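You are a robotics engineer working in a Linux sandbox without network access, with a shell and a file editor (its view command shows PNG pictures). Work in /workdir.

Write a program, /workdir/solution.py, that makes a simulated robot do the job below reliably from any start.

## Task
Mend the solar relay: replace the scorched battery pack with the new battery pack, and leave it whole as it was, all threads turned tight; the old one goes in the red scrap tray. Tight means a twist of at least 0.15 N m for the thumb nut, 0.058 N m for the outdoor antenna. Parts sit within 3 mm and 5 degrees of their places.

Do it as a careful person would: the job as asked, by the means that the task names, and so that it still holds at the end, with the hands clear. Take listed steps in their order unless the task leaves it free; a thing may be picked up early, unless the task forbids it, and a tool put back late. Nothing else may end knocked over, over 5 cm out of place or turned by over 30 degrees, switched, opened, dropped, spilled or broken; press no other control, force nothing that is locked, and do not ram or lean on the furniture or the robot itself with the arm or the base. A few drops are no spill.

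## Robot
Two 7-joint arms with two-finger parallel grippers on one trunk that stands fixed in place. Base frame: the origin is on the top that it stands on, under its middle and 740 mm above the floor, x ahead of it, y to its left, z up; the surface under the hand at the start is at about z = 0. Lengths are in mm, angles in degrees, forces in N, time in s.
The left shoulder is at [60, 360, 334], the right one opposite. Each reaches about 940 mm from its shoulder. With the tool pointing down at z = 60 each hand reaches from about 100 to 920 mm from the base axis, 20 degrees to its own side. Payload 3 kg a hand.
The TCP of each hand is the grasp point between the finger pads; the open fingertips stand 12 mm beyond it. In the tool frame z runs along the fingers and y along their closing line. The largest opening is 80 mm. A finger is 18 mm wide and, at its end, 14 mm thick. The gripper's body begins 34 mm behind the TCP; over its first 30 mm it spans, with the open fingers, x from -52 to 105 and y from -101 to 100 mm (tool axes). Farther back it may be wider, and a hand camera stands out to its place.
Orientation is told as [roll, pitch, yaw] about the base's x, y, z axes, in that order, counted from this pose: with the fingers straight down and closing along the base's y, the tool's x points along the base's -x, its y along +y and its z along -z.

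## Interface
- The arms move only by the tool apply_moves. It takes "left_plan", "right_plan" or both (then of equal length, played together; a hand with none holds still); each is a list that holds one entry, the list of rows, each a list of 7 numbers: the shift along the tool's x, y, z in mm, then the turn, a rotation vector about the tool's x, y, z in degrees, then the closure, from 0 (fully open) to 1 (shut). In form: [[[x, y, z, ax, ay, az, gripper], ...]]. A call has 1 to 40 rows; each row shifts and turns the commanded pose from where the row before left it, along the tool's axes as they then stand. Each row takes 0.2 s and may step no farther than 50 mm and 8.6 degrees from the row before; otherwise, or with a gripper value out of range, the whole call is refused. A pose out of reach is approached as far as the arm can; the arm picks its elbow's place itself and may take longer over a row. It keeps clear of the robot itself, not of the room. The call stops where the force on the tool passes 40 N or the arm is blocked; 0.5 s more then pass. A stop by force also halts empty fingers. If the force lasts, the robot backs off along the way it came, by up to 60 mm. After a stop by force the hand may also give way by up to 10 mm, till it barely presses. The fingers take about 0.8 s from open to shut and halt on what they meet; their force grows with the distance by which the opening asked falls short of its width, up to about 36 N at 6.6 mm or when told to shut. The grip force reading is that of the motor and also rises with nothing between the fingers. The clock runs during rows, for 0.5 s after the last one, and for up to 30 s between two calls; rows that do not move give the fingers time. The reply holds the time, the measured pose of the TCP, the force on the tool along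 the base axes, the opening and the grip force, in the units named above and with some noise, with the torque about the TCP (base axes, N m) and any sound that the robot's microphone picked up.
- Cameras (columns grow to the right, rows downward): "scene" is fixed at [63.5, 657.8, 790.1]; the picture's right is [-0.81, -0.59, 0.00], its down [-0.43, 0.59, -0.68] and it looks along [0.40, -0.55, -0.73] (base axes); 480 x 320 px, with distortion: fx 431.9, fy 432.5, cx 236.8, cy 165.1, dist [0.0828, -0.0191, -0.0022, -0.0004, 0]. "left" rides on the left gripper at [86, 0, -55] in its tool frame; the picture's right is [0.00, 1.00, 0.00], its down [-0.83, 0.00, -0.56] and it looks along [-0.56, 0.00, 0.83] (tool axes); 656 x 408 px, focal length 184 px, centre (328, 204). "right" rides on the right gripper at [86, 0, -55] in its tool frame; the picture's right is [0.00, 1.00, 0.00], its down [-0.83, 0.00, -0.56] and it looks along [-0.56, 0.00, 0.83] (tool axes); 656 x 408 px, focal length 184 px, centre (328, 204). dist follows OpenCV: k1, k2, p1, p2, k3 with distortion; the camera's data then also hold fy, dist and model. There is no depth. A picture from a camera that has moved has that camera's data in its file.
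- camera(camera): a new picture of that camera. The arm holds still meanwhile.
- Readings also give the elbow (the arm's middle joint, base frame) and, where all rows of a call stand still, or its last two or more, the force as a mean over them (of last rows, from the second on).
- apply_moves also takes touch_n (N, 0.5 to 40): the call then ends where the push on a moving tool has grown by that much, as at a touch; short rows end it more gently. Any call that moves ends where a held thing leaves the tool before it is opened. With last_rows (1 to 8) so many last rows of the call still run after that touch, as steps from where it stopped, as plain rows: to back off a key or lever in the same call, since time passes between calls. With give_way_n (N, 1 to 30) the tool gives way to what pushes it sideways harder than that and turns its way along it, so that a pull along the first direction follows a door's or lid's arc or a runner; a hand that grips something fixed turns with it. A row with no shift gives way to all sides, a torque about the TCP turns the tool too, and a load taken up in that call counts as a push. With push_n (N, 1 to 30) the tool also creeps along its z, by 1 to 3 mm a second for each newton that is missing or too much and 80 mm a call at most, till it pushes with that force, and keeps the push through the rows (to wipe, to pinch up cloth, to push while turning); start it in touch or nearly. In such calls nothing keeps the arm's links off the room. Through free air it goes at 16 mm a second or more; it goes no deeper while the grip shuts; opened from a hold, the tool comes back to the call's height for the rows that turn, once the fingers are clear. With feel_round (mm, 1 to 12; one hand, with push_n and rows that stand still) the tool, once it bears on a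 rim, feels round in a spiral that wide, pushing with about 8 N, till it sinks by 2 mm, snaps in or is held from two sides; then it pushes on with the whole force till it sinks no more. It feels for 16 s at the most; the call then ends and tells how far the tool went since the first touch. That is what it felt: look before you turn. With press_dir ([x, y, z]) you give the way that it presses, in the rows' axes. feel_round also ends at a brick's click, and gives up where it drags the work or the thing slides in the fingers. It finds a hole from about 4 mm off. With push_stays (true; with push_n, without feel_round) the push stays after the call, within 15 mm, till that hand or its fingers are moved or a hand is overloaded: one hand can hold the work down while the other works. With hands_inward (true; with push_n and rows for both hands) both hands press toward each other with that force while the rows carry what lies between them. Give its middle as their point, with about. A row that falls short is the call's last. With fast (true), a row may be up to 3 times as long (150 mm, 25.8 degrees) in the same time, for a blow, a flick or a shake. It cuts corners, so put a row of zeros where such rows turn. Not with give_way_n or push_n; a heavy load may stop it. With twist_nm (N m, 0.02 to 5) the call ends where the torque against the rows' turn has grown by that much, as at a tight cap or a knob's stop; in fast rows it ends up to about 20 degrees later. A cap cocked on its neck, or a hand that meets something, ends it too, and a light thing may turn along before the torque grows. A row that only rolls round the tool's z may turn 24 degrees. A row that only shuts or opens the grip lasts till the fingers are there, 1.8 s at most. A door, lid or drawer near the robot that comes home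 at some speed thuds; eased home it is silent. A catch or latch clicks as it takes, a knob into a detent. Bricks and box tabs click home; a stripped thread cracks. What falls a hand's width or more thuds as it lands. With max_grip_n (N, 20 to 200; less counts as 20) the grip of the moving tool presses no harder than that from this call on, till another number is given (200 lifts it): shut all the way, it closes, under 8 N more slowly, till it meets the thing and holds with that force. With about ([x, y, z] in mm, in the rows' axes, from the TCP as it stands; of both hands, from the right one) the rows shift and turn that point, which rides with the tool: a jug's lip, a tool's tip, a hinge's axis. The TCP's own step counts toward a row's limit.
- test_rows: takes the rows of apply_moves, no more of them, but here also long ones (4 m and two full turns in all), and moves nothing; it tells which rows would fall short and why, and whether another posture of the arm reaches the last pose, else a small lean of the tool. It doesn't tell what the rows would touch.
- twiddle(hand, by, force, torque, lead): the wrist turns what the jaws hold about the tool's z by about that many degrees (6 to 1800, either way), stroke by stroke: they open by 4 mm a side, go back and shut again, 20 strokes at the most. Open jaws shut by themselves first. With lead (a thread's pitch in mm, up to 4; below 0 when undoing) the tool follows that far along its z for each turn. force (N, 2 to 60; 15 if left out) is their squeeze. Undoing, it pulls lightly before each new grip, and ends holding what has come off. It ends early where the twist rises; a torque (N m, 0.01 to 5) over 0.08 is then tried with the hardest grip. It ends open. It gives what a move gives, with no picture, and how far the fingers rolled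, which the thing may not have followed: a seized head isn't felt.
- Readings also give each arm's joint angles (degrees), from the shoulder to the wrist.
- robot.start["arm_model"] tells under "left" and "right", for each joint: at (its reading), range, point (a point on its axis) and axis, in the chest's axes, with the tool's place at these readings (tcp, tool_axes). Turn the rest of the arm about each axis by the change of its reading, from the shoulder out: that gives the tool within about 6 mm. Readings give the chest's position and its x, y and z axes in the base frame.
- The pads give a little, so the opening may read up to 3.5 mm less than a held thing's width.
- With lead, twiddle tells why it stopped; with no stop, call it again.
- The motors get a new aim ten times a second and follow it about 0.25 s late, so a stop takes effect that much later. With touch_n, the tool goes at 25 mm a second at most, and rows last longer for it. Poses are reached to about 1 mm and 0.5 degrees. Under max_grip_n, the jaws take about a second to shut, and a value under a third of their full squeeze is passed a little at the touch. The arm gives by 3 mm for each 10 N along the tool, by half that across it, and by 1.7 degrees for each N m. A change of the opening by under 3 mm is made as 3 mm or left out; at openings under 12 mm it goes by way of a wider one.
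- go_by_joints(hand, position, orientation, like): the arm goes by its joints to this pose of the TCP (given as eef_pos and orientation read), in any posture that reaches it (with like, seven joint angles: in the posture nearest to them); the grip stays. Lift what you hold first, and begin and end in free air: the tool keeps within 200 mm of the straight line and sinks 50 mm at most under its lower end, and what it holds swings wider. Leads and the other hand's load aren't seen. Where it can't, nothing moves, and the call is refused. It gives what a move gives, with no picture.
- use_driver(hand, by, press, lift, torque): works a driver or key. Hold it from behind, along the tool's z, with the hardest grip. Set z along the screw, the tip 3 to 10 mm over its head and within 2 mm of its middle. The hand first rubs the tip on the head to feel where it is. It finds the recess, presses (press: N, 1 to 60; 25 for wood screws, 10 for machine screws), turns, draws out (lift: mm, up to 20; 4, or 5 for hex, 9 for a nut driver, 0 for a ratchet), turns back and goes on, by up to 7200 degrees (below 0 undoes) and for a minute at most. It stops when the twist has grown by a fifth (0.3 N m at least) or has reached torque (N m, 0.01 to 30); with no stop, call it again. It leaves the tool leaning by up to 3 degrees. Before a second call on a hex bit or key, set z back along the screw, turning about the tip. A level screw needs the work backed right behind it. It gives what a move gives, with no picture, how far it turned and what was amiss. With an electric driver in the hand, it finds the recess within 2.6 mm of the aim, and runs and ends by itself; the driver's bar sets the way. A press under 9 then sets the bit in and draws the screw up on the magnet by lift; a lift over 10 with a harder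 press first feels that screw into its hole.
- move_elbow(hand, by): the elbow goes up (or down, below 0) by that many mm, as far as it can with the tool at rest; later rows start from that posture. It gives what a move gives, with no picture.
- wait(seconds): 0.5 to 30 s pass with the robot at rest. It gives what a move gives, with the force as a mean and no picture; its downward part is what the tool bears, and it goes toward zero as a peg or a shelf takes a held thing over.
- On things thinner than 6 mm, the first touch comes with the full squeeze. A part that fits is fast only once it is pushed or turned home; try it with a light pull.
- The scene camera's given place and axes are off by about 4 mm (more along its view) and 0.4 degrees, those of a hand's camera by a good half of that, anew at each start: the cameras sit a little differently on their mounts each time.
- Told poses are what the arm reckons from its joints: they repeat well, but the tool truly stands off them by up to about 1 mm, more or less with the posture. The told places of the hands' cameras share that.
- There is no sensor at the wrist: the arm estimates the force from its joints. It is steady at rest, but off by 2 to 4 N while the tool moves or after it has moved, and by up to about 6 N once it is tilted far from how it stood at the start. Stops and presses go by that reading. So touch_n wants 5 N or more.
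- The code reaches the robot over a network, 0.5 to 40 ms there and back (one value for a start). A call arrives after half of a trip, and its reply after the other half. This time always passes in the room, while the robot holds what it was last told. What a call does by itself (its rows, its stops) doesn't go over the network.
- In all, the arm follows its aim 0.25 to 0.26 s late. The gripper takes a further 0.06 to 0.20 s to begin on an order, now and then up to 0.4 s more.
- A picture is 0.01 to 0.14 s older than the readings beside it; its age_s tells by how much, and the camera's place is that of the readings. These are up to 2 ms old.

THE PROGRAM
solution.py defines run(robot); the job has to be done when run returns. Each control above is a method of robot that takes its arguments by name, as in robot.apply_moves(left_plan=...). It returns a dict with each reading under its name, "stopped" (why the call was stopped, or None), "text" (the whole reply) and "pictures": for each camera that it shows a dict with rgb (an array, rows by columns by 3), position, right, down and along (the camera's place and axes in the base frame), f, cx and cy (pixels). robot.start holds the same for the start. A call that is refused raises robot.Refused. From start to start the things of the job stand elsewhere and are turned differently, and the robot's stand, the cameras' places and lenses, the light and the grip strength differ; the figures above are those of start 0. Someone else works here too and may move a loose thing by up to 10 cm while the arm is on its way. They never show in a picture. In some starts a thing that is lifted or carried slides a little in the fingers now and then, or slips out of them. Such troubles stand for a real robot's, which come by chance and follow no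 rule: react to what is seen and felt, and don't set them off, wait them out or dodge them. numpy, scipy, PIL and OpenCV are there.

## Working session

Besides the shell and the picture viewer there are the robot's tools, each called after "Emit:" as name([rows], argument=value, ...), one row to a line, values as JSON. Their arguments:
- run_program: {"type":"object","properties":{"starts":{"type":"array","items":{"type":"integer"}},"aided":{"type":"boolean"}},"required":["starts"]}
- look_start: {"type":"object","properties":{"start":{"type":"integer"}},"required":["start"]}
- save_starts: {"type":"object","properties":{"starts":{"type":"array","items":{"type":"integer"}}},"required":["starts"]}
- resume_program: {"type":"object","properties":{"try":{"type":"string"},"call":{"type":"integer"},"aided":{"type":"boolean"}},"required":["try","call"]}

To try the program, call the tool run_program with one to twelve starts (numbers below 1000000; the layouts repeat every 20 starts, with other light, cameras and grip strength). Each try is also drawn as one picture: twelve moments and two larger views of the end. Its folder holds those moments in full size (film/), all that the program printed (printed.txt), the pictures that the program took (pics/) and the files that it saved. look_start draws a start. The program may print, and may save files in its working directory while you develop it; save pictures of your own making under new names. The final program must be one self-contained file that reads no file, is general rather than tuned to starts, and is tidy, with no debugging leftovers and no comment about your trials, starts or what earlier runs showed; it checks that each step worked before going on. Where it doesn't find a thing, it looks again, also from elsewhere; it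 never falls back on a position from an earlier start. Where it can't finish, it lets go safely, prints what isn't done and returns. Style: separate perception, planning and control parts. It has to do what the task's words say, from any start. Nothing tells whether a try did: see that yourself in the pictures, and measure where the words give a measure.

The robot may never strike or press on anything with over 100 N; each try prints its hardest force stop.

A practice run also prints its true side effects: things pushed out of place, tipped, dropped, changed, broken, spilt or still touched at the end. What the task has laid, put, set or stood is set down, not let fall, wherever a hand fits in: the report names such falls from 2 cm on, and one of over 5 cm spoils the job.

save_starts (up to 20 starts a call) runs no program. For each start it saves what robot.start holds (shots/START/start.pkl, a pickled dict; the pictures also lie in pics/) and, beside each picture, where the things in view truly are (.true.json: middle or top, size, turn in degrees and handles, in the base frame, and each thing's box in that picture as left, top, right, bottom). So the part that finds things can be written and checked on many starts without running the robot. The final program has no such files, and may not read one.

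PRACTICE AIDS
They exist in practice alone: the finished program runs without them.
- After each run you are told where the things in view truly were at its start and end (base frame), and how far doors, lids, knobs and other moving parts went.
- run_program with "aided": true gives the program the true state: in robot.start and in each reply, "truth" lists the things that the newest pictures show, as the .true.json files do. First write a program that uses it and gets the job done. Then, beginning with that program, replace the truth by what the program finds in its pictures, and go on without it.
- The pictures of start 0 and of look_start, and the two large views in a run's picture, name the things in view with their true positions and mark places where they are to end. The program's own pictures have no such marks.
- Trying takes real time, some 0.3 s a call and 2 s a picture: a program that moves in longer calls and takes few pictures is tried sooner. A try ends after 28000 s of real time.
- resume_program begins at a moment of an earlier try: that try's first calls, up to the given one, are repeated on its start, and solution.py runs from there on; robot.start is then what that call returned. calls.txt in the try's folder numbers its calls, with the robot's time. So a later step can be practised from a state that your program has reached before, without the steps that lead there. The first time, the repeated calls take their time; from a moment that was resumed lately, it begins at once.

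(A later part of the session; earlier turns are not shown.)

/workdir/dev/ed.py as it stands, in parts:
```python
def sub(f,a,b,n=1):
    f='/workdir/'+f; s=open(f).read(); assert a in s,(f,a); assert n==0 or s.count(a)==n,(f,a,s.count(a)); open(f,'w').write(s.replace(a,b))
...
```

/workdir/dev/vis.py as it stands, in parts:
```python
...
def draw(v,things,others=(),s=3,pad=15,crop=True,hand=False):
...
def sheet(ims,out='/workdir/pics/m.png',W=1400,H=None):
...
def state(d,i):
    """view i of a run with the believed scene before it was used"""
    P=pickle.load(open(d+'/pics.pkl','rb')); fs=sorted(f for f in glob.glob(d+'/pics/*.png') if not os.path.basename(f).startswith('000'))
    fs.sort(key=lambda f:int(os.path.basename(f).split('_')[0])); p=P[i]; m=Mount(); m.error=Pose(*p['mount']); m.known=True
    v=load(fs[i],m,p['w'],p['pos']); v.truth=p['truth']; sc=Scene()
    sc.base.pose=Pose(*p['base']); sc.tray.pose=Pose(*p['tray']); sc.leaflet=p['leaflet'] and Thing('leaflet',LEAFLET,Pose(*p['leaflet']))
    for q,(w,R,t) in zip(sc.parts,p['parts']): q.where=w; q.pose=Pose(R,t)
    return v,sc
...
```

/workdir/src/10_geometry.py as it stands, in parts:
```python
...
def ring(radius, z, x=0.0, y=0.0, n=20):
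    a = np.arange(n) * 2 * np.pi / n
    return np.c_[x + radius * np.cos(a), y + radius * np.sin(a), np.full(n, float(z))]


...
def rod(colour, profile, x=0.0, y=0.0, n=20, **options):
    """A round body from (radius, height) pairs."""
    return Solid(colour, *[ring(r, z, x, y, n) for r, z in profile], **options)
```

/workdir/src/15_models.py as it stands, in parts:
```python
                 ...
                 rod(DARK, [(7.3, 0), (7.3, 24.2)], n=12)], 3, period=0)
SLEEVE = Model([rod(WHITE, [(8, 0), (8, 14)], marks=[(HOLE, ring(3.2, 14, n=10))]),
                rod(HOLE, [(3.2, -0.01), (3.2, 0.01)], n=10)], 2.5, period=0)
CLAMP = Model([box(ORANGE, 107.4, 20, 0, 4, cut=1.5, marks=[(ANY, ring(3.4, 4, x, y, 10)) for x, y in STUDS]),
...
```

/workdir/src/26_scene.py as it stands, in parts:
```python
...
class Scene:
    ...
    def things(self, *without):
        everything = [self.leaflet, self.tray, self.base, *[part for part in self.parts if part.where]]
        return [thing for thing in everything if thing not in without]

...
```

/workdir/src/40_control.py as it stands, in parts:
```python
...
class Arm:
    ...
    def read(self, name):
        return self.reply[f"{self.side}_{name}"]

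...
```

```bash
cd /workdir; cat src/40_control.py; cat dev/wrap.py dev/x_drop.py dev/vis.py dev/drops.sh dev/reg.py
```

```text
# =============================================================================
# Control
# =============================================================================


class Arm:
    """One arm. It reckons the commanded pose, to which the rows are relative."""

    PRECISION = np.repeat([0.4, math.radians(0.25)], 3)

    def __init__(self, robot, side):
        self.robot, self.side, self.reply = robot, side, robot.start
        self.reach, self.mount = Reach(side), Mount()
        self.opening, self.heard = self.width, ""
        self._take_measured(self.reach.yaw_at(self.read("eef_pos"), self.read("joint angles")[6]))

    def read(self, name):
        return self.reply[f"{self.side}_{name}"]

    @property
    def measured(self):
        R = Rotation.from_euler("xyz", self.read("orientation"), degrees=True).as_matrix()
        return Pose(R @ DOWN, self.read("eef_pos"))

    @property
    def width(self):
        return self.read("grip_width")

    def look(self):
        picture = self.robot.camera(camera=self.side)["pictures"][self.side]
        return View(picture, self.mount, self.measured.t, self.width)

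    def _take_measured(self, near_yaw):
        self.commanded, self.certainty = self.measured, np.zeros((6, 6))
        self.stance = stance_of(self.commanded, near_yaw)
        self._reconcile(0.2)

    def _reconcile(self, weight=1.0):
        """Correct the commanded pose by a reading at rest (recursive least squares for a rigid offset)."""
        measured, commanded = self.measured, self.commanded
        gap = np.r_[measured.t - commanded.t, Rotation.from_matrix(measured.R @ commanded.R.T).as_rotvec()]
        effect = np.eye(6)
        effect[:3, 3:] = np.cross(np.eye(3), commanded.t).T
        effect /= self.PRECISION[:, None]
        kept = 0.85 if np.linalg.norm(gap[:3]) < 2.5 else 0.1
        self.certainty = kept * self.certainty + weight * effect.T @ effect
        offset = np.linalg.solve(self.certainty, weight * effect.T @ (gap / self.PRECISION))
        self.commanded = Pose(turn(np.degrees(offset[3:])), offset[:3]) @ commanded
        self.stance = stance_of(self.commanded, self.stance[3])
        log("   gap", gap[:3], np.degrees(gap[3:])) if weight == 1 else None  # DEV

    def _rows(self, stances):
        """Rows that lead through the stances, and the pose that they end at."""
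        rows, pose = [], self.commanded
        for stance in stances:
            step = pose.inverse() @ tool_pose(stance)
            shift, spin = np.round(step.t, 1), np.round(Rotation.from_matrix(step.R).as_rotvec(degrees=True), 2)
            if abs(spin[2]) > 8.5 and np.linalg.norm(shift[:2]) < 0.5:
                shift[:2] = spin[:2] = 0
            pose = pose @ Pose(turn(spin), shift)
            rows.append([*map(float, shift), *map(float, spin), float(np.clip(1 - self.opening / 80, 0, 1))])
        return rows, pose

    def can_follow(self, stances):
        rows, _ = self._rows(stances[::-math.ceil(len(stances) / 40)][::-1])
        try:
            return "fall short" not in self.robot.test_rows(**{f"{self.side}_plan": [rows]})["text"]
        except self.robot.Refused:
            return False

    def _resume(self, stances):
        """After a stop, take up the commanded pose where the arm has got to."""
        if "row's line" in (self.reply["stopped"] or ""):
            way = unit(stances[-1][:3] - stances[0][:3])
            self.stance = np.r_[stances[0][:3] + way * ((self.measured.t - stances[0][:3]) @ way), stances[-1][3:]]
            self.commanded = tool_pose(self.stance)
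        else:
            wound = self.reach.yaw_at(self.measured.t, self.read("joint angles")[6])
            self._take_measured(np.clip(wound, *sorted((stances[0][3], stances[-1][3]))))

    def play(self, stances, **guards):
        """Pass through the stances, one row each. True if a stop ended the move early."""
        for first in range(0, len(stances), 40):
            part = [self.stance, *stances[first:first + 40]]
            rows, self.commanded = self._rows(part[1:])
            self.stance = np.array(part[-1], float)
            self.reply = self.robot.apply_moves(**{f"{self.side}_plan": [rows]}, **guards)
            self.heard += self.reply["text"].partition("heard:")[2]
            if self.reply["stopped"] or "out of reach" in self.reply["text"]:
                self._resume(part)
                if "left the tool" in self.reply["text"]:
                    raise Lost("a part has slipped out")
                return True
        return False

    def raise_elbow(self):
        """Turning the wrist lets the elbow wander sideways, toward the other arm; bring it back up."""
        way, elbow = unit(self.stance[:2] - self.reach.shoulder), self.read("elbow")[:2] - self.reach.shoulder
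        if abs(way[0] * elbow[1] - way[1] * elbow[0]) > 110:
            self.reply = self.robot.move_elbow(hand=self.side, by=200)

    @property
    def swivel(self):
        """How far the upper arm is turned about its length; it drifts while the upper arm stands upright."""
        return abs(self.read("joint angles")[2])

    def unswivel(self):
        """Go by the joints to the same pose with the upper arm turned back."""
        joints = self.read("joint angles")
        like = [-self.reach.sign * float(self.reach.bearing(self.stance)), 0, 0, joints[3], 0, joints[5],
                float(self.reach.wrist(self.stance))]
        with contextlib.suppress(self.robot.Refused):
            self.reply = self.robot.go_by_joints(hand=self.side, position=self.read("eef_pos"),
                                                 orientation=self.read("orientation"), like=like)
            self._take_measured(self.stance[3])

    def travel(self, stances):
        """Follow a way through free air and come to rest at its end."""
        if self.play([*stances, stances[-1]]):
            self.reach.refused.append(stances[-1])
            raise Blocked("the arm was stopped on its way")
        self._reconcile()

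    def move(self, goal, step=40.0):
        self.travel(between(self.stance, goal, step))

    def rise(self, z, step=20.0):
        if z > self.stance[2]:
            self.move(changed(self.stance, z=z), step)

    def feel_down(self, legs, force):
        """Go down by legs of (height, step) till the push grows by `force`. True on a touch."""
        stances = [self.stance]
        for z, step in legs:
            if z < stances[-1][2]:
                stances += between(stances[-1], changed(self.stance, z=z), step)
        return self.play(stances[1:], touch_n=force)

    def grip(self, opening):
        self.opening = opening
        self.play([self.stance])

    def roll(self, angle, pitch=0.0, step=23.0, **guards):
        """Turn about the tool's axis, clockwise from above, sinking by `pitch` a turn. True if stopped."""
        goal = changed(self.stance, z=self.stance[2] - pitch * angle / 360, yaw=self.stance[3] - angle)
        return self.play(list(np.linspace(self.stance, goal, math.ceil(abs(angle) / step) + 1)[1:]), **guards)

    def turn_about(self, axis, angle):
        """Screw the tool clockwise about an upright axis that need not be its own."""
        start, first = self.stance, Pose.flat(*axis[:2]).inverse() @ tool_pose(self.stance)
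        self.play([stance_of(Pose.flat(*axis[:2], -PITCH * a / 360, -a) @ first, start[3] - a)
                   for a in np.linspace(0, angle, math.ceil(abs(angle) / 8) + 1)[1:]])

    def wind(self, angle, sweep, opening, **guards):
        """Turn a threaded part by regripped strokes between two yaws. Returns the angle that a stop left undone."""
        first, last = sweep[::-1] if angle > 0 else sweep
        while abs(angle) > 1:
            if abs(last - self.stance[3]) < min(abs(angle), 40):
                self.grip(opening)
                self.roll(self.stance[3] - first)
            if self.opening:
                self.grip(0)
            yaw = self.stance[3]
            stopped = self.roll(math.copysign(min(abs(angle), abs(last - yaw)), angle), PITCH, **guards)
            angle -= yaw - self.stance[3]
            if stopped:
                return angle
        return 0

    def twiddle(self, angle, torque):
        """Screw on gently. True if the twist has risen to the torque; the jaws end open."""
        self.reply = self.robot.twiddle(hand=self.side, by=angle, force=15, torque=torque, lead=PITCH)
        self._take_measured(self.stance[3])
        self.opening = self.width
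        return "rose to the torque" in self.reply["text"]

    def try_twist(self, angle, opening):
        """Grip, turn on by an angle and let go. Returns by how much the twist on the wrist fell as the jaws opened."""
        self.grip(0)
        self.roll(angle, step=2)
        held = self.read("wrist_torque")[2]
        self.grip(opening)
        return held - self.read("wrist_torque")[2]




# ---- development only ----
import pickle as _pk, time as _tm
_LOG = open('log.txt', 'w')
def log(*a):
    print(*[np.round(x, 1).tolist() if isinstance(x, np.ndarray) else round(float(x), 2) if isinstance(x, (float, np.floating)) else x for x in a], file=_LOG); _LOG.flush()
_NAMES = {'relay': 'relay base', 'cover': 'solar cover', 'tray': 'red scrap tray', 'new pack': 'new batt', 'old pack': 'scorched', 'board': 'board', 'sleeve': 'sleeve', 'clamp': 'clamp', 'thumb nut': 'thumb nut', 'antenna': 'antenna'}
_HALF = {'relay': 38, 'cover': 37.5, 'tray': 12, 'new pack': 10, 'old pack': 10, 'board': 6, 'sleeve': 7, 'clamp': 7.5, 'thumb nut': 8, 'antenna': 48}
def report(tag, name, fit, thing):
    c = fit.pose @ (0, 0, _HALF[name]); out = []
    ts = [t for t in PROXY.truth or [] if _NAMES[name] in t['name'] and 'centre' in t]
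    if ts:
        t = min(ts, key=lambda t: np.linalg.norm(c - t['centre']))
        out = ['ERR', c - t['centre'], round(wrap(fit.pose.yaw - t['yaw'], thing.model.period), 1) if thing.model.period else '-', 'tilt', t['tilt']]
    log('  ', tag, name, 'q', fit.quality, 'e', fit.edges, 'n', fit.count, 'moved', fit.pose.t - thing.pose.t, round(fit.move.yaw, 1), 'tilt', round(fit.pose.tilt, 1), *out)
def snapshot(job, view):
    s = job.scene
    PROXY.pics[-1].update(mount=(view.mount.error.R, view.mount.error.t), base=(s.base.pose.R, s.base.pose.t), tray=(s.tray.pose.R, s.tray.pose.t), leaflet=s.leaflet and (s.leaflet.pose.R, s.leaflet.pose.t), parts=[(p.where, p.pose.R, p.pose.t) for p in s.parts])
    _pk.dump(PROXY.pics, open('pics.pkl', 'wb'))
class _Proxy:
    def __init__(s, r):
        s.r = r; s.start = r.start; s.Refused = r.Refused; s.n = 0; s.last = r.start; s.truth = r.start.get('truth', []); s.pics = []
    def __getattr__(s, name):
        f = getattr(s.r, name)
        def call(**k):
            try: rep = f(**k); s.n += 1
            except s.Refused as e: log('REFUSED', name, str(e)[:300]); raise
            if 'truth' in rep: s.truth = rep['truth']
            if name == 'camera':
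                h = k['camera']; p = rep['pictures'][h]
                s.pics.append(dict(n=s.n, side=h, position=list(p['position']), truth=rep.get('truth'), pos=s.last.get(h+'_eef_pos'), ori=s.last.get(h+'_orientation'), w=s.last.get(h+'_grip_width')))
                log(f'#{s.n} pic {len(s.pics) - 1}')
            elif name == 'test_rows':
                log(f'#{s.n} test', '' if 'fall short' not in rep['text'] else rep['text'][:400])
            else:
                s.last = rep
                h = k.get('hand') or ('left' if 'left_plan' in k else 'right' if 'right_plan' in k else getattr(s, 'h', 'right')); s.h = h
                ex = [x[:200].replace("the force on the tool changed by as much as was asked; the commanded pose now lies on the row's line, as far along as the tool got", 'TOUCH') for x in rep['text'].split('\n') if not x.startswith(('clock', 'left_', 'right_', 'chest', 'left joints', 'right joints'))]
                log(f'#{s.n}', name[:2], h[0], rep['clock'], *rep[h+'_eef_pos'], '|', *rep[h+'_orientation'], 'F', *rep.get(h+'_mean force', rep[h+'_contact_force']), 'T', rep[h+'_wrist_torque'][2], 'w', rep[h+'_grip_width'], 'J', round(rep[h+'_joint angles'][2]), round(rep[h+'_joint angles'][6]), *[f'{a[:5]}={b}' for a, b in k.items() if 'plan' not in a and a != 'hand'], *ex)
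            return rep
        return call
import io as _io, base64 as _b64, zlib as _zl
RESUME = None
class _Pk(_pk.Pickler):
    def persistent_id(s, o):
        if isinstance(o, _Proxy): return 'PROXY'
        if isinstance(o, Model):
            return next((k for k, v in globals().items() if v is o), None)
        if isinstance(o, type) and globals().get(o.__name__) is o: return o.__name__
class _Un(_pk.Unpickler):
    def persistent_load(s, k): return globals()[k]
_bring, _step = Job.bring, [0]
def _brought(job, part, goal, *a):
    if a: log('== make room', part.name); return _bring(job, part, goal, *a)
    _step[0] += 1
    if RESUME and _step[0] < RESUME[0]: return
    f = _io.BytesIO()
    for a in job.arms: a.reply = {k: v for k, v in a.reply.items() if k not in ('pictures', 'arm_model', 'truth')}
    _Pk(f).dump(job.__dict__)
    _pk.dump((_step[0], PROXY.n, _b64.b64encode(_zl.compress(f.getvalue()))), open(f'step{_step[0]}.pkl', 'wb'))
    log('=====', _step[0], part.name, goal, 'call', PROXY.n, 't', round(PROXY.last['clock']))
    _bring(job, part, goal)
Job.bring = _brought
_run = run
def run(robot):
    global PROXY
    PROXY = _Proxy(robot)
    if RESUME:
        PROXY.n = RESUME[1]
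        def init(job, robot):
            _init(job, PROXY_DUMMY()); job.__dict__.update(_Un(_io.BytesIO(_zl.decompress(_b64.b64decode(RESUME[2])))).load())
            fresh = relay_parts(); job.scene.around = surroundings(job.scene.wood)
            for a in job.arms: a.reach = Reach(a.side)
            for p, q in zip(job.scene.parts, fresh): p.__dict__.update({k: v for k, v in q.__dict__.items() if k not in ('pose', 'where') and (k not in p.__dict__ or k in ('height', 'opening', 'width', 'yaws', 'turns', 'torque', 'ways', 'holds'))})
        _init = Job.__init__
        class PROXY_DUMMY:
            start = {f'{h}_{k}': v for h in ('left', 'right') for k, v in dict(eef_pos=[500, 0, 300], orientation=[0, 0, 0], grip_width=80, **{'joint angles': [0] * 7}).items()}
            Refused = robot.Refused
        Job.__init__ = init; Job.survey = Job.choose_arms = lambda job: None
    try:
        _run(PROXY)
    except Exception:
        import traceback; log(traceback.format_exc()); raise

import random as _rd
DROP_P, DROP_STEPS, DROP_ROWS = 0.3, None, (3, 16)
_drop = dict(left=None, step=0, job=None, rng=None)
_take_up, _play = Job.take_up, Arm.play
def _taken(job, part, grip):
    _drop['job'] = job
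    if _drop['rng'] is None: _drop['rng'] = _rd.Random(str(PROXY.start['right_eef_pos']) + str(PROXY.start['left_eef_pos']) + SALT)
    _drop['left'] = None
    if _drop['step'] != _step[0]:
        _drop['step'] = _step[0]
        if (_step[0] in DROP_STEPS) if DROP_STEPS else _drop['rng'].random() < DROP_P:
            _drop['left'] = _drop['rng'].randint(*DROP_ROWS)
    _take_up(job, part, grip)
def _played(arm, stances, **g):
    job = _drop['job']
    if job and job.load and _drop['left'] is not None and not g:
        k = _drop['left']
        if k < len(stances):
            _drop['left'] = None
            part = stances[:k + 3]
            rows, arm.commanded = arm._rows(part); arm.stance = np.array(part[-1], float)
            for r in rows[k:]: r[6] = max(0, 1 - (arm.width + 8) / 80)
            rows += [[0] * 6 + [rows[-1][6]]] * 3
            arm.reply = arm.robot.apply_moves(**{f'{arm.side}_plan': [rows]})
            log('DROP', job.load.name, 'from', part[k][:3])
            raise Lost()
        _drop['left'] -= len(stances)
    return _play(arm, stances, **g)
Job.take_up, Arm.play = _taken, _played
SALT = ''
import json,glob,sys,os
import numpy as np, cv2
G=globals()
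for f in sorted(glob.glob('/workdir/src/*.py')): exec(open(f).read(),G)
def log(*a): print(*a)
def report(tag,name,fit,thing): print(tag,name,f'q{fit.quality:.2f} e{fit.edges:.2f} a{fit.area:.2f} n{fit.count}',fit.pose.t-thing.pose.t,round(fit.pose.tilt,1))
def load(path,mount,w,tcp=None):
    p=json.load(open(path[:-4]+'.json')); p['rgb']=cv2.imread(path)[...,::-1]
    R=np.column_stack([p['right'],p['down'],p['along']]); v=View(p,mount,tcp if tcp is not None else (Pose(R,p['position'])@CAMERA_IN_TOOL.inverse()).t,w); v.name=os.path.basename(path); return v
def draw(v,things,others=(),s=3,pad=15,crop=True,hand=False):
    im=cv2.resize((np.clip(v.image,0,1)*255).astype(np.uint8),None,fx=s,fy=s,interpolation=cv2.INTER_CUBIC)
    pts,pix,nr,col=outline(v,things,others)
    if hand:
        g=np.mgrid[0:656:3,0:408:3].reshape(2,-1).T.astype(float); c=v.cast(g,[])[1]
        for q in g[c==HAND]: cv2.circle(im,tuple(((q+.5)*s).astype(int)),1,(255,0,255),-1)
    if len(pix):
        off,conf=trace(v,pix,nr,col,2.5)
        for q,o,c in zip(pix,off,conf):
            cv2.circle(im,tuple(np.rint(((q+.5)*s-.5)*16).astype(int)),18,(0,255,0) if abs(o)<.9 and c>.25 else (255,0,255) if c>.25 else (0,255,255),-1,cv2.LINE_AA,4)
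    if crop:
        c=np.clip(v.project(np.vstack([t.pose@t.model.corners for t in things])),0,v.size-1)
        lo=np.maximum(c.min(0)-pad,0).astype(int)*s; hi=(c.max(0)+pad).astype(int)*s
        im=im[lo[1]:hi[1],lo[0]:hi[0]]
    return np.ascontiguousarray(im[::-1,::-1])
def sheet(ims,out='/workdir/pics/m.png',W=1400,H=None):
    if H: ims=[cv2.resize(i,None,fx=min(H/i.shape[0],W/i.shape[1]),fy=min(H/i.shape[0],W/i.shape[1]),interpolation=cv2.INTER_AREA) for i in ims]
    x=y=h=0; pl=[]
    for i in ims:
        if x+i.shape[1]>W and x: x=0; y+=h; h=0
        pl.append((x,y)); x+=i.shape[1]+3; h=max(h,i.shape[0]+3)
    S=np.zeros((y+h,max(a+i.shape[1] for (a,b),i in zip(pl,ims)),3),np.uint8)
    for (a,b),i in zip(pl,ims): S[b:b+i.shape[0],a:a+i.shape[1]]=i
    cv2.imwrite(out,S[...,::-1])
def ortho(v,pose,z,lx,ly,s=6):
    X,Y=np.meshgrid(np.arange(-lx*s/2,lx*s/2)/s,-np.arange(-ly*s/2,ly*s/2)/s)
    px=v.project(pose@np.stack([X,Y,np.full(X.shape,z)],-1)).astype(np.float32)
    im=(np.clip(cv2.remap(v.image,px,None,cv2.INTER_CUBIC),0,1)*255).astype(np.uint8)
    for k in range(-int(lx/20)*10,int(lx/2)+1,10):
        for j in range(-int(ly/20)*10,int(ly/2)+1,10): cv2.circle(im,(int(lx*s/2+k*s),int(ly*s/2-j*s)),3 if k==0 or j==0 else 1,(0,255,0),-1)
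    return im

import pickle,time
np.set_printoptions(precision=1,suppress=True)
F=Pose.flat
def runviews(d,mounts=None):
    mounts=mounts or {'left':Mount(),'right':Mount()}
    P=pickle.load(open(d+'/pics.pkl','rb')); fs=sorted(f for f in glob.glob(d+'/pics/*.png') if not os.path.basename(f).startswith('000'))
    vs=[]
    for p,f in zip(P,fs):
        v=load(f,mounts[p['side']],p['w'],p['pos']); v.truth=p['truth']; v.side=p['side']; v.n=p['n']; vs.append(v)
    return vs
def state(d,i):
    """view i of a run with the believed scene before it was used"""
    P=pickle.load(open(d+'/pics.pkl','rb')); fs=sorted(f for f in glob.glob(d+'/pics/*.png') if not os.path.basename(f).startswith('000'))
    fs.sort(key=lambda f:int(os.path.basename(f).split('_')[0])); p=P[i]; m=Mount(); m.error=Pose(*p['mount']); m.known=True
    v=load(fs[i],m,p['w'],p['pos']); v.truth=p['truth']; sc=Scene()
    sc.base.pose=Pose(*p['base']); sc.tray.pose=Pose(*p['tray']); sc.leaflet=p['leaflet'] and Thing('leaflet',LEAFLET,Pose(*p['leaflet']))
    for q,(w,R,t) in zip(sc.parts,p['parts']): q.where=w; q.pose=Pose(R,t)
    return v,sc
def held_views(d):
    P=pickle.load(open(d+'/pics.pkl','rb'))
    return [(i,[w for w,_,_ in p['parts']].index('hand')) for i,p in enumerate(P) if 'parts' in p and 'hand' in [w for w,_,_ in p['parts']]]
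import io,zlib,base64
class _Un(pickle.Unpickler):
    def persistent_load(s,k): return G.get(k)
def step(d,i):
    j=Job.__new__(Job); j.__dict__.update(_Un(io.BytesIO(zlib.decompress(base64.b64decode(pickle.load(open(f'{d}/step{i}.pkl','rb'))[2])))).load()); j.scene.around=surroundings(j.scene.wood); return j
def locates(d):
    """(pic indices, step) of each locate in a run"""
    import re
    out=[]; pics=[]; step=0
    for l in open(d+'/log.txt'):
        if l.startswith('====='): step=int(l.split()[1])
        m=re.match(r'#\d+ pic (\d+)',l)
        if m: pics.append(int(m[1]))
        if re.match(r'LOST|RETRY|DROP|  settled|   locate ',l) and not l.startswith('   locate '): pics=[]
        if l.startswith('   locate '): out.append((pics[-3:],step,l.split(' q ')[0][10:])); pics=[]
    return out
def lost_state(d,pics,name):
    vs=[state(d,i)[0] for i in pics]; sc=state(d,pics[-1])[1]
    for v in vs: v.mount=vs[0].mount
    c=[p for p in sc.parts if p.name==name and p.where in (None,'astray')] or [p for p in sc.parts if p.name==name]
    return vs,sc,c[0]
#!/bin/sh
# steps with a drop, condensed
for d in "$@"; do echo "--- $d"; awk '/^=====/{s=$2;p=0} /^DROP|^LOST/{if(!p)printf "\nS%s ",s;p=1} p&&/^DROP/{printf "%s ",$0} p&&/^   locate/{sub(/.* q /,"q");sub(/ e .*\] -?[0-9.]+ tilt/," t");printf "{%s} ",$0} p&&/settled/{printf "%s ",$2} p&&/plan pick/{printf "pick(c%s) ",$(NF-1)} p&&/plan put/{printf "put(%s t%d) ",$3,$NF} p&&/^(RETRY|LOST|BLOCKED|NOT SEATED|== make)|pick (blocked|missed)/{printf "%s ",($1=="pick"?$2:$1)} /TROUBLE|Error/{printf "\n!! S%s %s",s,$0}END{print ""}' $d/log.txt | grep -v '^$' | cut -c1-${W:-420}; done
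# regression: refit each resting/held small part in saved pictures
exec(open('/workdir/dev/vis.py').read())
from multiprocessing import Pool
import collections
def log(*a): pass
def report(*a): pass
NAMES=sys.argv[1].split(',')
TN={'thumb nut':'thumb nut','sleeve':'sleeve','antenna':'antenna','cover':'solar cover','board':'board','clamp':'clamp','old pack':'scorched','new pack':'new batt'}
HALF={'cover':37.5,'new pack':10,'old pack':10,'board':6,'sleeve':7,'clamp':7.5,'thumb nut':8,'antenna':48}
def one(d):
    P=pickle.load(open(d+'/pics.pkl','rb')); out=[]
    for i,p in enumerate(P):
        if 'parts' not in p or i<8 or not p['truth']: continue
        near=[k for k,(w,R,t) in enumerate(p['parts']) if w and np.linalg.norm(t[:2]-p['pos'][:2])<12 and p['pos'][2]-t[2]<150]
        near=[k for k in near if relay_parts()[k].name in NAMES]
        if not near: continue
        v,sc=state(d,i)
        for k in near:
            q=sc.parts[k]; ts=[t for t in v.truth if TN[q.name] in t['name'] and 'centre' in t and np.linalg.norm(np.array(t['centre'])-q.centre)<8]
            if not ts or (q.name=='sleeve' and q.where=='relay' and sc.parts[4].where=='relay'): continue
            o=sc.things(q); held=q.where=='hand'
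            f=fit_pose([q],[v],o,ROUND_IN_HAND if held else LOOSE if q.where=='relay' else RESTING,v.hand.pose.R if held else None)
            out.append(((q.name,q.where,'close' if p['pos'][2]-q.pose.t[2]<q.height+10 else 'far'),f.quality,f.edges,f.area,*(v.hand.pose.R.T@(f.pose@(0,0,HALF[q.name])-ts[0]['centre']))))
    return out
with Pool(2) as p: R=sum(p.map(one,sys.argv[2:]),[])
for k in sorted({r[0] for r in R}):
    a=np.array([r[1:] for r in R if r[0]==k]); np.set_printoptions(precision=2,suppress=True)
    print(k,len(a),'q,e,a med',np.median(a[:,:3],0),'min',a[:,:3].min(0),'err',a[:,3:].mean(0),'sd',a[:,3:].std(0))
```

```bash
cd /workdir; cat src/50_job.py
```

```text
# =============================================================================
# Job
# =============================================================================

LOOKOUTS = [[(400, -120, 340, -55), (400, 0, 340, 0), (400, 150, 340, 80), (330, 0, 340, 190)],
            [(460, 200, 330, 140), (300, 180, 330, 30), (330, -60, 330, -40), (480, -200, 330, 110)]]
SEARCH_PLACES = [(380, 0), (330, 280), (330, -280), (560, 250), (560, -250)]
PROBES = [(0, 0), (0, 0), (-1.2, 0), (1.2, 0), (0, 1), (0, -1), (-2.5, 0), (2.5, 0)]


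class Job:
    def __init__(self, robot):
        self.arms = [Arm(robot, "left"), Arm(robot, "right")]
        self.arm = self.main = self.helper = None
        self.scene = Scene()
        self.load = self.grip = None

    # ----- getting about -----

    def go(self, goal, clearance=0.0, then=None):
        """Travel to a stance, or as far above it as the things below demand, if the arm can go on to `then`."""
        if self.arm.swivel > 90 and not self.load:
            self.straighten()
        if not self.try_ways(goal, clearance, then):
            log("   way refused")  # DEV
            self.straighten()
            if not self.try_ways(goal, clearance, then):
                self.arm.reach.refused.append(goal if then is None else then)
                raise Retry("the arm finds no way")

    def try_ways(self, goal, clearance=0.0, then=None):
        arm, heights = self.arm, self.scene.heights(self.load)
        points = hand_points(round(max(arm.width, arm.opening)), 0)
        floor = max(130, min(arm.stance[2], goal[2]))
        if self.load:
            points = np.vstack([points, self.grip.pose.inverse() @ self.load.model.corners,
                                self.grip.pose.inverse() @ footprint(self.load.model)])
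            floor = 28 - (points @ tool_pose(goal).R[2]).min()
        goal = changed(goal, z=goal[2] + max(0, clearance - slack(heights, goal, points)))
        arm.raise_elbow()
        for way in routes(arm.reach, arm.stance, goal, heights, points, floor):
            if arm.can_follow(way + ([] if then is None else between(goal, then, 25))):
                arm.travel(way)
                return True
        return False

    def straighten(self):
        """Bring the arm into its usual posture, in the middle of its reach."""
        arm = self.arm
        place = arm.reach.place_at(500, np.clip(arm.reach.bearing(arm.stance), *sorted(arm.reach.open_side)))
        if self.try_ways(upright(*place, 200, arm.reach.yaw_at(place, -45)), 70) and arm.swivel > 45:
            arm.unswivel()

    def use(self, arm):
        """Let this arm work and the other rest."""
        if arm is not self.arm:
            self.go(self.arm.reach.rest)
            self.arm.raise_elbow()
            self.arm = arm
        if not arm.mount.known:
            self.calibrate()

    # ----- looking -----

    def look(self):
        if self.load:
            self.load.pose = self.arm.measured @ self.grip.pose.inverse()
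        view = self.arm.look()
        snapshot(self, view)  # DEV
        return view

    def look_round(self, place, heights, wrists=(-165, -45, 75)):
        """Pictures of a place from several sides, as far as the arm can take them."""
        reach, views = self.arm.reach, []
        place = reach.nearest(place)
        wrists = sorted(wrists, reverse=bool(reach.wrist(self.arm.stance) > -45))
        for wrist, z in zip(wrists, itertools.cycle(heights)):
            with contextlib.suppress(Retry):
                self.go(upright(*place, z, reach.yaw_at(place, wrist)), 25)
                views.append(self.look())
        return views or [self.look()]

    def survey(self):
        left, self.arm = self.arms
        for arm in self.arms:
            arm.rise(360, 40)
        left.move(left.reach.rest)
        views = []
        for lookouts in LOOKOUTS:
            for lookout in lookouts:
                self.arm.move(upright(*lookout))
                views.append(self.look())
            if self.scene.survey(views):
                return
        raise Trouble("relay, new pack, tray and leaflet were not all found")

    def calibrate(self):
        """Look at the relay from all sides to learn how the camera sits."""
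        for _ in range(3):
            views = self.look_round(self.scene.base.centre, (300, 205), (-180, -90, 0, 90))
            if self.scene.calibrate(views):
                return
            self.arm.mount.error = Pose()
            self.scene.follow(self.scene.base, views, 200)
        raise Trouble("the relay does not look as it should")

    def find(self, thing, near):
        """Look for a thing from several sides, first round a place and then all over the table."""
        scene = self.scene
        for place in [near, *SEARCH_PLACES]:
            views = self.look_round(place, (210,))
            scene.review(views, thing)
            if thing not in scene.parts or thing.where == "relay":
                if scene.follow(thing, views, 260):
                    return
            elif scene.locate(thing, views, place, 260):
                if scene.locate(thing, self.look_round(thing.centre, (thing.centre[2] + 90,)), thing.centre, 40):
                    return
                thing.where = None
        raise Trouble(f"the {thing.name} is not to be found")

    def see(self, thing, view):
        """Update a thing from a picture; if it has gone from its place, find it and plan anew.

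        A close picture shows too little of a large thing to tell where it has gone.
        """
        before = thing.pose
        seen = self.scene.follow(thing, [view])
        shift = before.inverse() @ thing.pose
        moved = np.linalg.norm(shift.t) > 12 or abs(shift.yaw) > 12
        if not seen or (moved and thing in (self.scene.tray, *self.scene.relay())):
            self.find(thing, thing.centre)
        if moved or not seen:
            raise Retry(f"the {thing.name} has been moved")

    # ----- taking -----

    def pick(self, part, stance, grip):
        arm, in_slot = self.arm, part.where in ("relay", "studs")
        if in_slot and part.turns:
            stance = changed(stance, yaw=self.sweep(part, stance)[0])
        on_part = part.pose.inverse() @ tool_pose(stance)
        arm.opening = grip.opening
        self.go(backed(stance, 45), 15, stance)
        self.see(part, self.look())
        stance = stance_of(part.pose @ on_part, stance[3])
        ready = backed(stance, 45)
        arm.move(ready)
        before = part.pose
        if arm.play(between(ready, stance, 5), touch_n=7) and np.linalg.norm(arm.measured.t - stance[:3]) > 2.5:
            log("   pick blocked", arm.measured.t - stance[:3])  # DEV
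            arm.reach.refused.append(stance)
        elif part.where == "astray" or (self.scene.follow(part, [self.look()], 0)
                                        and np.linalg.norm(part.pose.t - before.t) < 2.5):
            arm.grip(0)
            if abs(arm.width - grip.width) < 2.5:
                return self.take_up(part, grip)
            log("   pick missed", arm.width)  # DEV
            arm.grip(grip.opening)
        arm.move(ready, 15)
        if part.where == "astray":
            self.find(part, part.centre)
        raise Retry()

    def take_up(self, part, grip):
        """Free a gripped part from where it is."""
        arm, where = self.arm, part.where
        if where in ("relay", "studs") and part.turns:
            self.unscrew(part, part.turns if where == "relay" else 0)
        self.load, self.grip, part.where = part, grip, "hand"
        if where in ("relay", "studs"):
            arm.rise(STUD_TOP + part.height + 12, 12)
        elif where == "astray":
            arm.rise(arm.stance[2] + 25, 8)

    def sweep(self, part, stance):
        """The widest span of yaws through which the hand can turn at a stance."""
        reach, planner = self.arm.reach, self.planner(part, "table")
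        spans = [[]]
        for yaw in sorted(reach.yaw_at(stance, np.linspace(reach.WRIST[0] + 3, reach.WRIST[1] - 3, 30))):
            if planner.stance(reach, tool_pose(changed(stance, yaw=yaw)), planner.round_relay, part.opening) is None:
                spans.append([])
            else:
                spans[-1].append(yaw)
        span = max(spans, key=len)
        if len(span) < 5:
            raise Trouble(f"there is no room to turn the {part.name}")
        return span[0], span[-1]

    def unscrew(self, part, turns):
        """Turn the gripped part off its thread, and see that the relay stays behind when it is raised."""
        arm, scene, where = self.arm, self.scene, part.where
        sweep = self.sweep(part, arm.stance)
        yaw = scene.base.pose.yaw
        arm.roll(-25, PITCH, 5)
        if scene.follow(scene.base, [self.look()], 0) and abs(wrap(scene.base.pose.yaw - yaw)) > 15:
            raise Trouble(f"the relay turns along with the {part.name}")
        for angle in [370 * turns + 130] + [360] * (2 + part.turns - turns):
            arm.wind(-angle, sweep, part.opening)
            low = arm.stance
            arm.rise(low[2] + 6, 2)
            part.where = None
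            flat = scene.relay_is_flat(self.look())
            part.where = where
            if flat:
                return
            arm.move(low, 2)
        raise Trouble(f"the {part.name} does not come off")

    # ----- putting -----

    def aim(self, part, host, place, yaw):
        """Look how the part is held and where its host is; returns the stance for the part's place on the host."""
        view = self.look()
        if abs(self.arm.width - self.grip.width) > 4:
            raise Lost()
        self.scene.follow_held(part, view)
        grip = self.grip
        self.grip = Grip(part.pose.inverse() @ view.hand.pose, grip.opening, grip.width, grip.proper)
        log("   in hand", self.grip.pose.inverse().t, stance_of(self.grip.pose, 0)[3:])  # DEV
        if host:
            self.see(host, view)
        return stance_of((host.pose @ place if host else place) @ self.grip.pose, yaw)

    def let_go(self, part, pose, where):
        part.pose, part.where, self.load = pose, where, None
        self.arm.grip(min(80, self.grip.width + 8))

    def lay(self, part, where, stance, target):
        """Set the held part down on the table or in the tray."""
        arm, scene = self.arm, self.scene
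        host = scene.tray if where == "tray" else None
        place = host.pose.inverse() @ target if host else target
        self.go(stance, 120 if host else 25, stance)
        top = arm.stance[2]
        for _ in range(2):
            stance = self.aim(part, host, place, stance[3])
            arm.move(changed(stance, z=top))
            touched = arm.feel_down([(stance[2] + 6, 5), (stance[2] - 10, 1.5)], 5)
            log("   touch", touched, arm.measured.t[2] - stance[2])  # DEV
            if touched and arm.measured.t[2] < stance[2] + 4.5:
                break
            arm.rise(top)
        else:
            arm.reach.refused.append(stance)
            scene.review(self.look_round(target.t, (210,)), part)
            raise Retry()
        pose = settled(part, tool_pose(stance) @ self.grip.pose.inverse(), TRAY_FLOOR if host else 0)
        self.let_go(part, pose, where if host or pose.tilt < 1 else "astray")
        arm.move(backed(arm.stance, 45), 20)
        self.see(part, self.look())
        scene.settle(part, part.pose)

    def fit(self, part, stance, target):
        """Put the held part into its slot in the relay."""
        arm, scene = self.arm, self.scene
        place = scene.base.pose.inverse() @ target
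        over = STUD_TOP + 12 - part.slot.t[2]
        self.go(changed(stance, z=stance[2] + over), 0, stance)
        arm.heard = ""
        for aside in PROBES:
            stance = self.aim(part, scene.base, place, stance[3])
            stance[:2] += tool_pose(stance).R[:2, :2] @ aside
            arm.move(changed(stance, z=stance[2] + over - 6))
            seat = stance[2] + part.turns * PITCH
            entry = stance[2] + (10 if part.model is COVER else over - 12)
            legs = [(entry + 4, 5), (max(entry - 4, seat + 5), 2), (seat + 5, 5), (seat - 6, 1.5)]
            touched = arm.feel_down(legs, 10 if part is scene.new_pack else 5 if part.turns else 6)
            log("   touch", touched, arm.measured.t[2] - seat, arm.measured.t - stance[:3])  # DEV
            if touched and arm.measured.t[2] < seat + 2.2:
                break
            arm.rise(stance[2] + over, 8)
        else:
            self.grip.proper = False
            raise Retry()
        if part is scene.new_pack and not self.snap_in():
            arm.rise(stance[2] + over, 8)
            raise Retry()
        if part.turns:
            self.screw_on(part)
        self.let_go(part, scene.base.pose @ part.slot, "relay")
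        arm.rise(max(STUD_TOP, part.pose.t[2] + part.model.height) + 25, 12)
        self.check_seat(part)

    def snap_in(self):
        """Press the held pack down. True if it is heard to snap home."""
        arm = self.arm
        for force in (22, 9):
            if "snap" not in arm.heard:
                arm.feel_down([(arm.stance[2] - 14, 1)], force)
        log("   snap", arm.heard)  # DEV
        arm.move(changed(arm.stance, z=arm.measured.t[2]), 2)
        return "snap" in arm.heard

    def check_seat(self, part):
        scene = self.scene
        for views in (lambda: [self.look()], lambda: self.look_round(part.centre, (part.centre[2] + 110,))):
            views = views()
            if scene.follow(scene.base, views) and scene.is_seated(part, views):
                return
        log("NOT SEATED", part.name)  # DEV
        part.where = None
        self.find(part, part.centre)
        raise Retry()

    def centre_on(self, part, turns_left):
        """With open jaws, look where the relay has drifted and get over the part again. Returns the drift in yaw."""
        arm, scene = self.arm, self.scene
        yaw = scene.base.pose.yaw
        arm.grip(part.opening)
        scene.follow(scene.base, [self.look()], 0)
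        arm.move(upright(*scene.base.pose @ part.slot @ (0, 0, turns_left * PITCH + part.height), arm.stance[3]), 3)
        return abs(wrap(scene.base.pose.yaw - yaw))

    def screw_on(self, part):
        """Run the part down its thread by long strokes, and tighten it by feel."""
        arm, scene = self.arm, self.scene
        arm.turn_about((scene.base.pose @ part.slot).t, 80)
        self.let_go(part, scene.base.pose @ part.slot, None)
        left = 360 * (part.turns - 0.6) - 80
        while self.centre_on(part, 0.6 + left / 360) < 8 and left > 1:
            left = arm.wind(left, self.sweep(part, arm.stance), part.opening, twist_nm=0.24)
        self.tighten(part)

    def tighten(self, part):
        """Turn the part till the twist rises, then a little at a time, till the twist that it takes is proved."""
        arm, twists = self.arm, []
        for _ in range(7):
            arm.roll(arm.stance[3] - np.mean(self.sweep(part, arm.stance)))
            if twists or arm.twiddle(700, part.torque + 0.03):
                twists.append(arm.try_twist(11, part.opening))
                log("   twist", part.name, arm.reply["clock"], len(twists), twists[-1])  # DEV
                if np.mean(twists) > part.torque + 0.05 / len(twists):
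                    return
                if twists[-1] < 0.3 * part.torque:
                    twists = []
            self.centre_on(part, 0)
        raise Trouble(f"the {part.name} does not get tight")

    # ----- the repair -----

    def planner(self, part, goal):
        return Planner(self.scene, part, goal, self.main.reach, self.helper.reach)

    def choose_arms(self):
        def drawback(arm):
            reach, scene = arm.reach, self.scene
            relay, *others = [reach.distance(thing.centre) for thing in (scene.base, scene.new_pack, scene.tray)]
            return (max(0, 400 - relay, relay - 680) / 10 + abs(relay - 520) / 500
                    + sum(not reach.NEAR + 15 < distance < reach.FAR - 15 for distance in others))

        self.main, self.helper = sorted(self.arms, key=drawback)

    def make_room(self, part):
        """Move the nearest laid part that can be moved away from one that cannot be gripped."""
        near = [other for other in self.scene.parts if other is not part and other.where in ("table", "astray")]
        for other in sorted(near, key=lambda other: np.linalg.norm(other.centre - part.centre) - other.model.radius):
            if np.linalg.norm(other.centre - part.centre) < 170 and self.planner(other, "table").pick(self.arm.stance):
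                return self.bring(other, "table", 6)
        raise Trouble(f"there is no way to grip the {part.name}")

    def advance(self, part, goal):
        """Take the part up or put it down. True once it has been put at its goal."""
        planner = self.planner(part, goal)
        if not self.load:
            choice = planner.pick(self.arm.stance)
            if choice is None:
                self.make_room(part)
                return False
            reach, stance, grip = choice
            log("  plan pick", part.where, reach is self.main.reach, stance, grip.cost, grip.width)  # DEV
            self.use(self.main if reach is self.main.reach else self.helper)
            self.pick(part, stance, grip)
            return False
        reach = self.arm.reach
        wrist = -45 + 60 * reach.sign if goal == "relay" and part.turns else reach.wrist(self.arm.stance)
        choice = planner.put(reach, self.grip, wrist)
        if choice is None:
            raise Trouble(f"there is no place for the {part.name}")
        where, stance, target = choice
        log("  plan put", where, stance, target.tilt)  # DEV
        if where == "relay":
            self.fit(part, stance, target)
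        else:
            self.lay(part, where, stance, target)
        return part.where == goal

    def bring(self, part, goal, moves=24):
        """Get a part to the relay, the tray or a free spot on the table."""
        for arm in self.arms:
            arm.reach.refused = []
        mishap = None
        for _ in range(moves):
            try:
                if mishap:
                    self.recover(part, mishap)
                    mishap = None
                if part.where == goal == "tray" or self.advance(part, goal):
                    return
            except Retry:
                log("RETRY", part.name)  # DEV
            except (Lost, Blocked) as exception:
                log(type(exception).__name__.upper(), part.name)  # DEV
                mishap = exception
        raise Trouble(f"the {part.name} could not be moved")

    def recover(self, part, mishap):
        """After a part has slipped out or the arm has run into something, see how things lie."""
        arm, near = self.arm, self.arm.stance[:3]
        if isinstance(mishap, Lost):
            if self.load:
                part.pose = arm.measured @ self.grip.pose.inverse()
            self.load = part.where = None
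            arm.grip(part.opening)
        arm.rise(min(near[2] + 60, 260))
        if part.where is None:
            self.find(part, near)
        else:
            self.scene.review(self.look_round(near, (210,)), self.load)

    def mend(self):
        scene = self.scene
        self.survey()
        self.choose_arms()
        self.use(self.main)
        in_the_way = scene.parts[:-2]
        for part in in_the_way:
            self.bring(part, "table")
        self.bring(scene.old_pack, "tray")
        for part in [scene.new_pack, *reversed(in_the_way)]:
            self.bring(part, "relay")
        self.inspect()

    def inspect(self):
        """Look the closed relay over."""
        scene = self.scene
        views = self.look_round(scene.base.centre, (230,))
        if not scene.follow(scene.base, views):
            raise Trouble("the relay does not look as it should")
        for part in scene.parts:
            if (part.turns or part.model is COVER) and not scene.is_seated(part, views):
                raise Trouble(f"the {part.name} is not in its place")

    def withdraw(self):
        """Set down whatever is held, let go and take the hand away."""
        with contextlib.suppress(Trouble):
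            if self.load:
                self.bring(self.load, "table", 4)
        with contextlib.suppress(Trouble):
            if self.load:
                self.arm.feel_down([(13, 4)], 6)
        with contextlib.suppress(Trouble):
            if not self.arm.opening:
                self.load = None
                self.arm.grip(min(80, self.arm.width + 8))
                self.arm.move(backed(self.arm.stance, 30), 15)
            if self.scene.leaflet:
                self.go(self.arm.reach.rest)

    def undone(self):
        """What is not where it should end."""
        return [f"the {part.name} is not in the {goal}" for part in self.scene.parts
                for goal in ["tray" if part is self.scene.old_pack else "relay"] if part.where != goal]


def run(robot):
    job = Job(robot)
    try:
        job.mend()
        print("The relay is mended.")
    except (Trouble, robot.Refused) as trouble:
        print("Not done:", "; ".join([str(trouble), *job.undone()]))
        log("TROUBLE", str(trouble))  # DEV
    with contextlib.suppress(robot.Refused):
        job.withdraw()
```

```bash
cd /workdir; ls runs | tail -30 | tr '\n' ' '; cat > dev/reg2.py <<'EOF'
exec(open('/workdir/dev/reg.py').read().split("with Pool")[0].replace("out.append(((q.name","out.append((d,i,k,(q.name"))
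with Pool(2) as p: R=sum(p.map(one,sys.argv[2:]),[])
R=[r for r in R if r[3][1]=='relay']
R.sort(key=lambda r:r[4]); ims=[]
np.set_printoptions(precision=2,suppress=True)
for r in R[:12]:
    print(r[:4],np.array(r[4:]))
    v,sc=state(r[0],r[1]); q=sc.parts[r[2]]
    ims.append(draw(v,[q],sc.things(q),s=6,pad=8))
sheet(ims,H=260)
EOF
time python3 dev/reg2.py sleeve runs/035_*
```

```text
033_start209 033_start213 033_start217 033_start218 034_start213 035_start205 035_start207 035_start209 035_start222 035_start223 035_start228 035_start230 035_start231 035_start232 035_start233 035_start237 035_start238 036_start231 037_start240 037_start241 037_start242 037_start244 037_start246 037_start247 037_start251 037_start254 037_start255 037_start256 037_start257 037_start259 ('runs/035_start207', 74, 5, ('sleeve', 'relay', 'far')) [ 0.13  0.31  0.4   9.14 -1.88 -3.3 ]
('runs/035_start230', 39, 6, ('sleeve', 'relay', 'close')) [ 0.14  0.25  0.58  0.91  0.25 -0.6 ]
('runs/035_start222', 71, 5, ('sleeve', 'relay', 'far')) [0.19 0.33 0.58 0.95 0.34 0.93]
('runs/035_start237', 39, 6, ('sleeve', 'relay', 'close')) [ 0.29  0.46  0.64  0.67  0.2  -0.96]
('runs/035_start230', 35, 5, ('sleeve', 'relay', 'close')) [ 0.3   0.54  0.54  0.    0.46 -0.19]
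('runs/035_start222', 70, 5, ('sleeve', 'relay', 'far')) [ 0.38  0.43  0.89 -0.87  0.31  0.26]
('runs/035_start209', 43, 5, ('sleeve', 'relay', 'close')) [ 0.39  0.54  0.72  0.37 -0.22 -0.18]
('runs/035_start230', 34, 5, ('sleeve', 'relay', 'far')) [ 0.41  0.63  0.65  0.32  0.18 -1.01]
('runs/035_start238', 84, 5, ('sleeve', 'relay', 'far')) [ 0.44  0.61  0.72  0.66  0.15 -0.55]
('runs/035_start223', 39, 6, ('sleeve', 'relay', 'close')) [ 0.44  0.67  0.66  0.68  0.12 -0.18]
('runs/035_start237', 34, 5, ('sleeve', 'relay', 'far')) [ 0.45  0.64  0.69  0.97  0.14 -1.53]
('runs/035_start230', 68, 5, ('sleeve', 'relay', 'far')) [ 0.46  0.64  0.72  1.45 -0.36 -1.46]
real	0m12.864s
user	0m22.556s
sys	0m0.475s
```

View /workdir/pics/m.png

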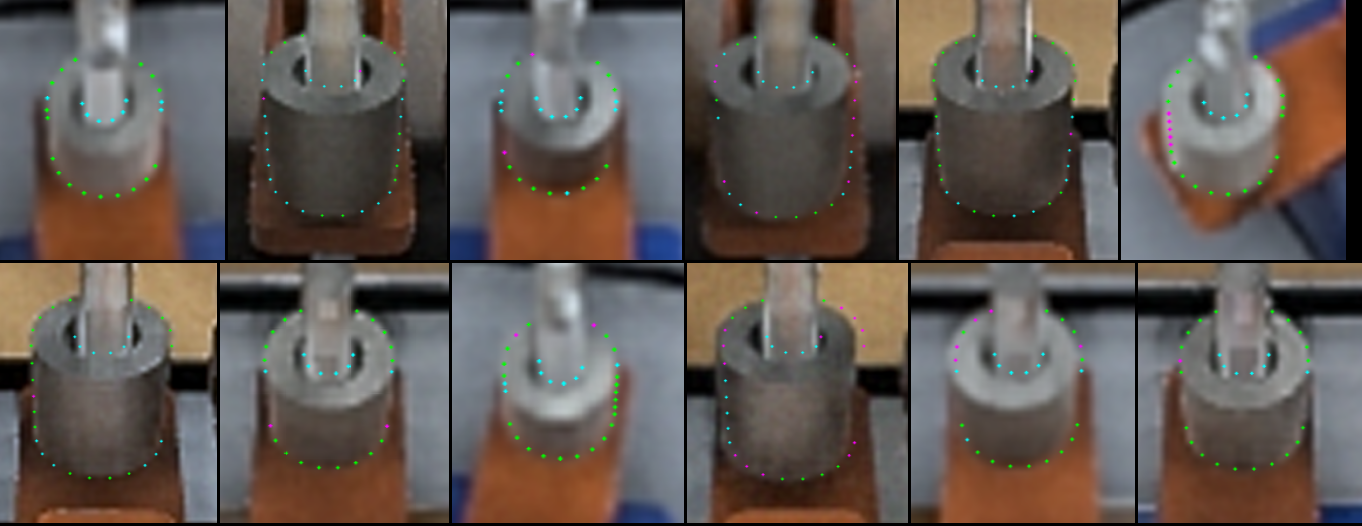

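```bash
cd /workdir; cat > /tmp/e.py <<'EOF'
exec(open('/workdir/dev/ed.py').read())
sub('src/15_models.py','''marks=[(HOLE, ring(3.2, 14, n=10))]),
                rod(HOLE, [(3.2, -0.01), (3.2, 0.01)], n=10)]''','''marks=[(HOLE, ring(4, 14, n=10))]),
                rod(HOLE, [(4, -0.01), (4, 0.01)], n=10)]''')
EOF
cat dev/ed.py; python3 /tmp/e.py; python3 dev/reg2.py sleeve runs/035_*; python3 dev/reg.py sleeve runs/035_*
```

```text
def sub(f,a,b,n=1):
    f='/workdir/'+f; s=open(f).read(); assert a in s,(f,a); assert n==0 or s.count(a)==n,(f,a,s.count(a)); open(f,'w').write(s.replace(a,b))
def cut(f,a,b,new):
    f='/workdir/'+f; s=open(f).read(); i=s.index(a); j=s.index(b,i) if b else len(s); open(f,'w').write(s[:i]+new+s[j:])
('runs/035_start231', 72, 5, ('sleeve', 'relay', 'far')) [ 0.13  0.33  0.4   3.11 -0.53  2.14]
('runs/035_start238', 84, 5, ('sleeve', 'relay', 'far')) [ 0.14  0.27  0.53  1.58 -2.43  2.08]
('runs/035_start222', 71, 5, ('sleeve', 'relay', 'far')) [0.18 0.33 0.53 1.6  0.54 0.46]
('runs/035_start230', 39, 6, ('sleeve', 'relay', 'close')) [ 0.21  0.35  0.6   0.7   0.44 -0.49]
('runs/035_start207', 74, 5, ('sleeve', 'relay', 'far')) [ 0.26  0.46  0.56  3.64 -1.97 -0.35]
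('runs/035_start230', 35, 5, ('sleeve', 'relay', 'close')) [ 0.31  0.58  0.53  0.5   0.41 -0.45]
('runs/035_start237', 39, 6, ('sleeve', 'relay', 'close')) [ 0.35  0.55  0.63  0.75  0.21 -1.01]
('runs/035_start230', 34, 5, ('sleeve', 'relay', 'far')) [ 0.4   0.64  0.62  0.26  0.19 -0.9 ]
('runs/035_start237', 35, 5, ('sleeve', 'relay', 'close')) [ 0.41  0.64  0.64  0.22  0.38 -0.18]
('runs/035_start209', 43, 5, ('sleeve', 'relay', 'close')) [ 0.41  0.58  0.7   0.38 -0.21 -0.17]
('runs/035_start223', 39, 6, ('sleeve', 'relay', 'close')) [ 0.44  0.68  0.65  0.67  0.15 -0.18]
('runs/035_start230', 61, 6, ('sleeve', 'relay', 'far')) [ 0.45  0.59  0.75  1.55  0.06 -1.82]
('sleeve', 'hand', 'close') 59 q,e,a med [0.73 0.86 0.86] min [0.51 0.61 0.75] err [ 0.15  0.02 -0.02] sd [0.46 0.37 0.4 ]
('sleeve', 'relay', 'close') 24 q,e,a med [0.64 0.79 0.79] min [0.21 0.35 0.53] err [ 0.72  0.16 -0.54] sd [0.57 0.46 0.35]
('sleeve', 'relay', 'far') 87 q,e,a med [0.58 0.77 0.76] min [0.13 0.27 0.4 ] err [ 1.41  0.07 -1.99] sd [0.66 0.57 1.16]
('sleeve', 'table', 'close') 27 q,e,a med [0.72 0.83 0.86] min [0.37 0.48 0.7 ] err [-0.03 -0.08 -0.  ] sd [0.41 0.39 0.  ]
('sleeve', 'table', 'far') 55 q,e,a med [0.83 0.91 0.91] min [0.03 0.1  0.28] err [ 0.09 -0.18 -0.  ] sd [0.8  1.44 0.01]
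```

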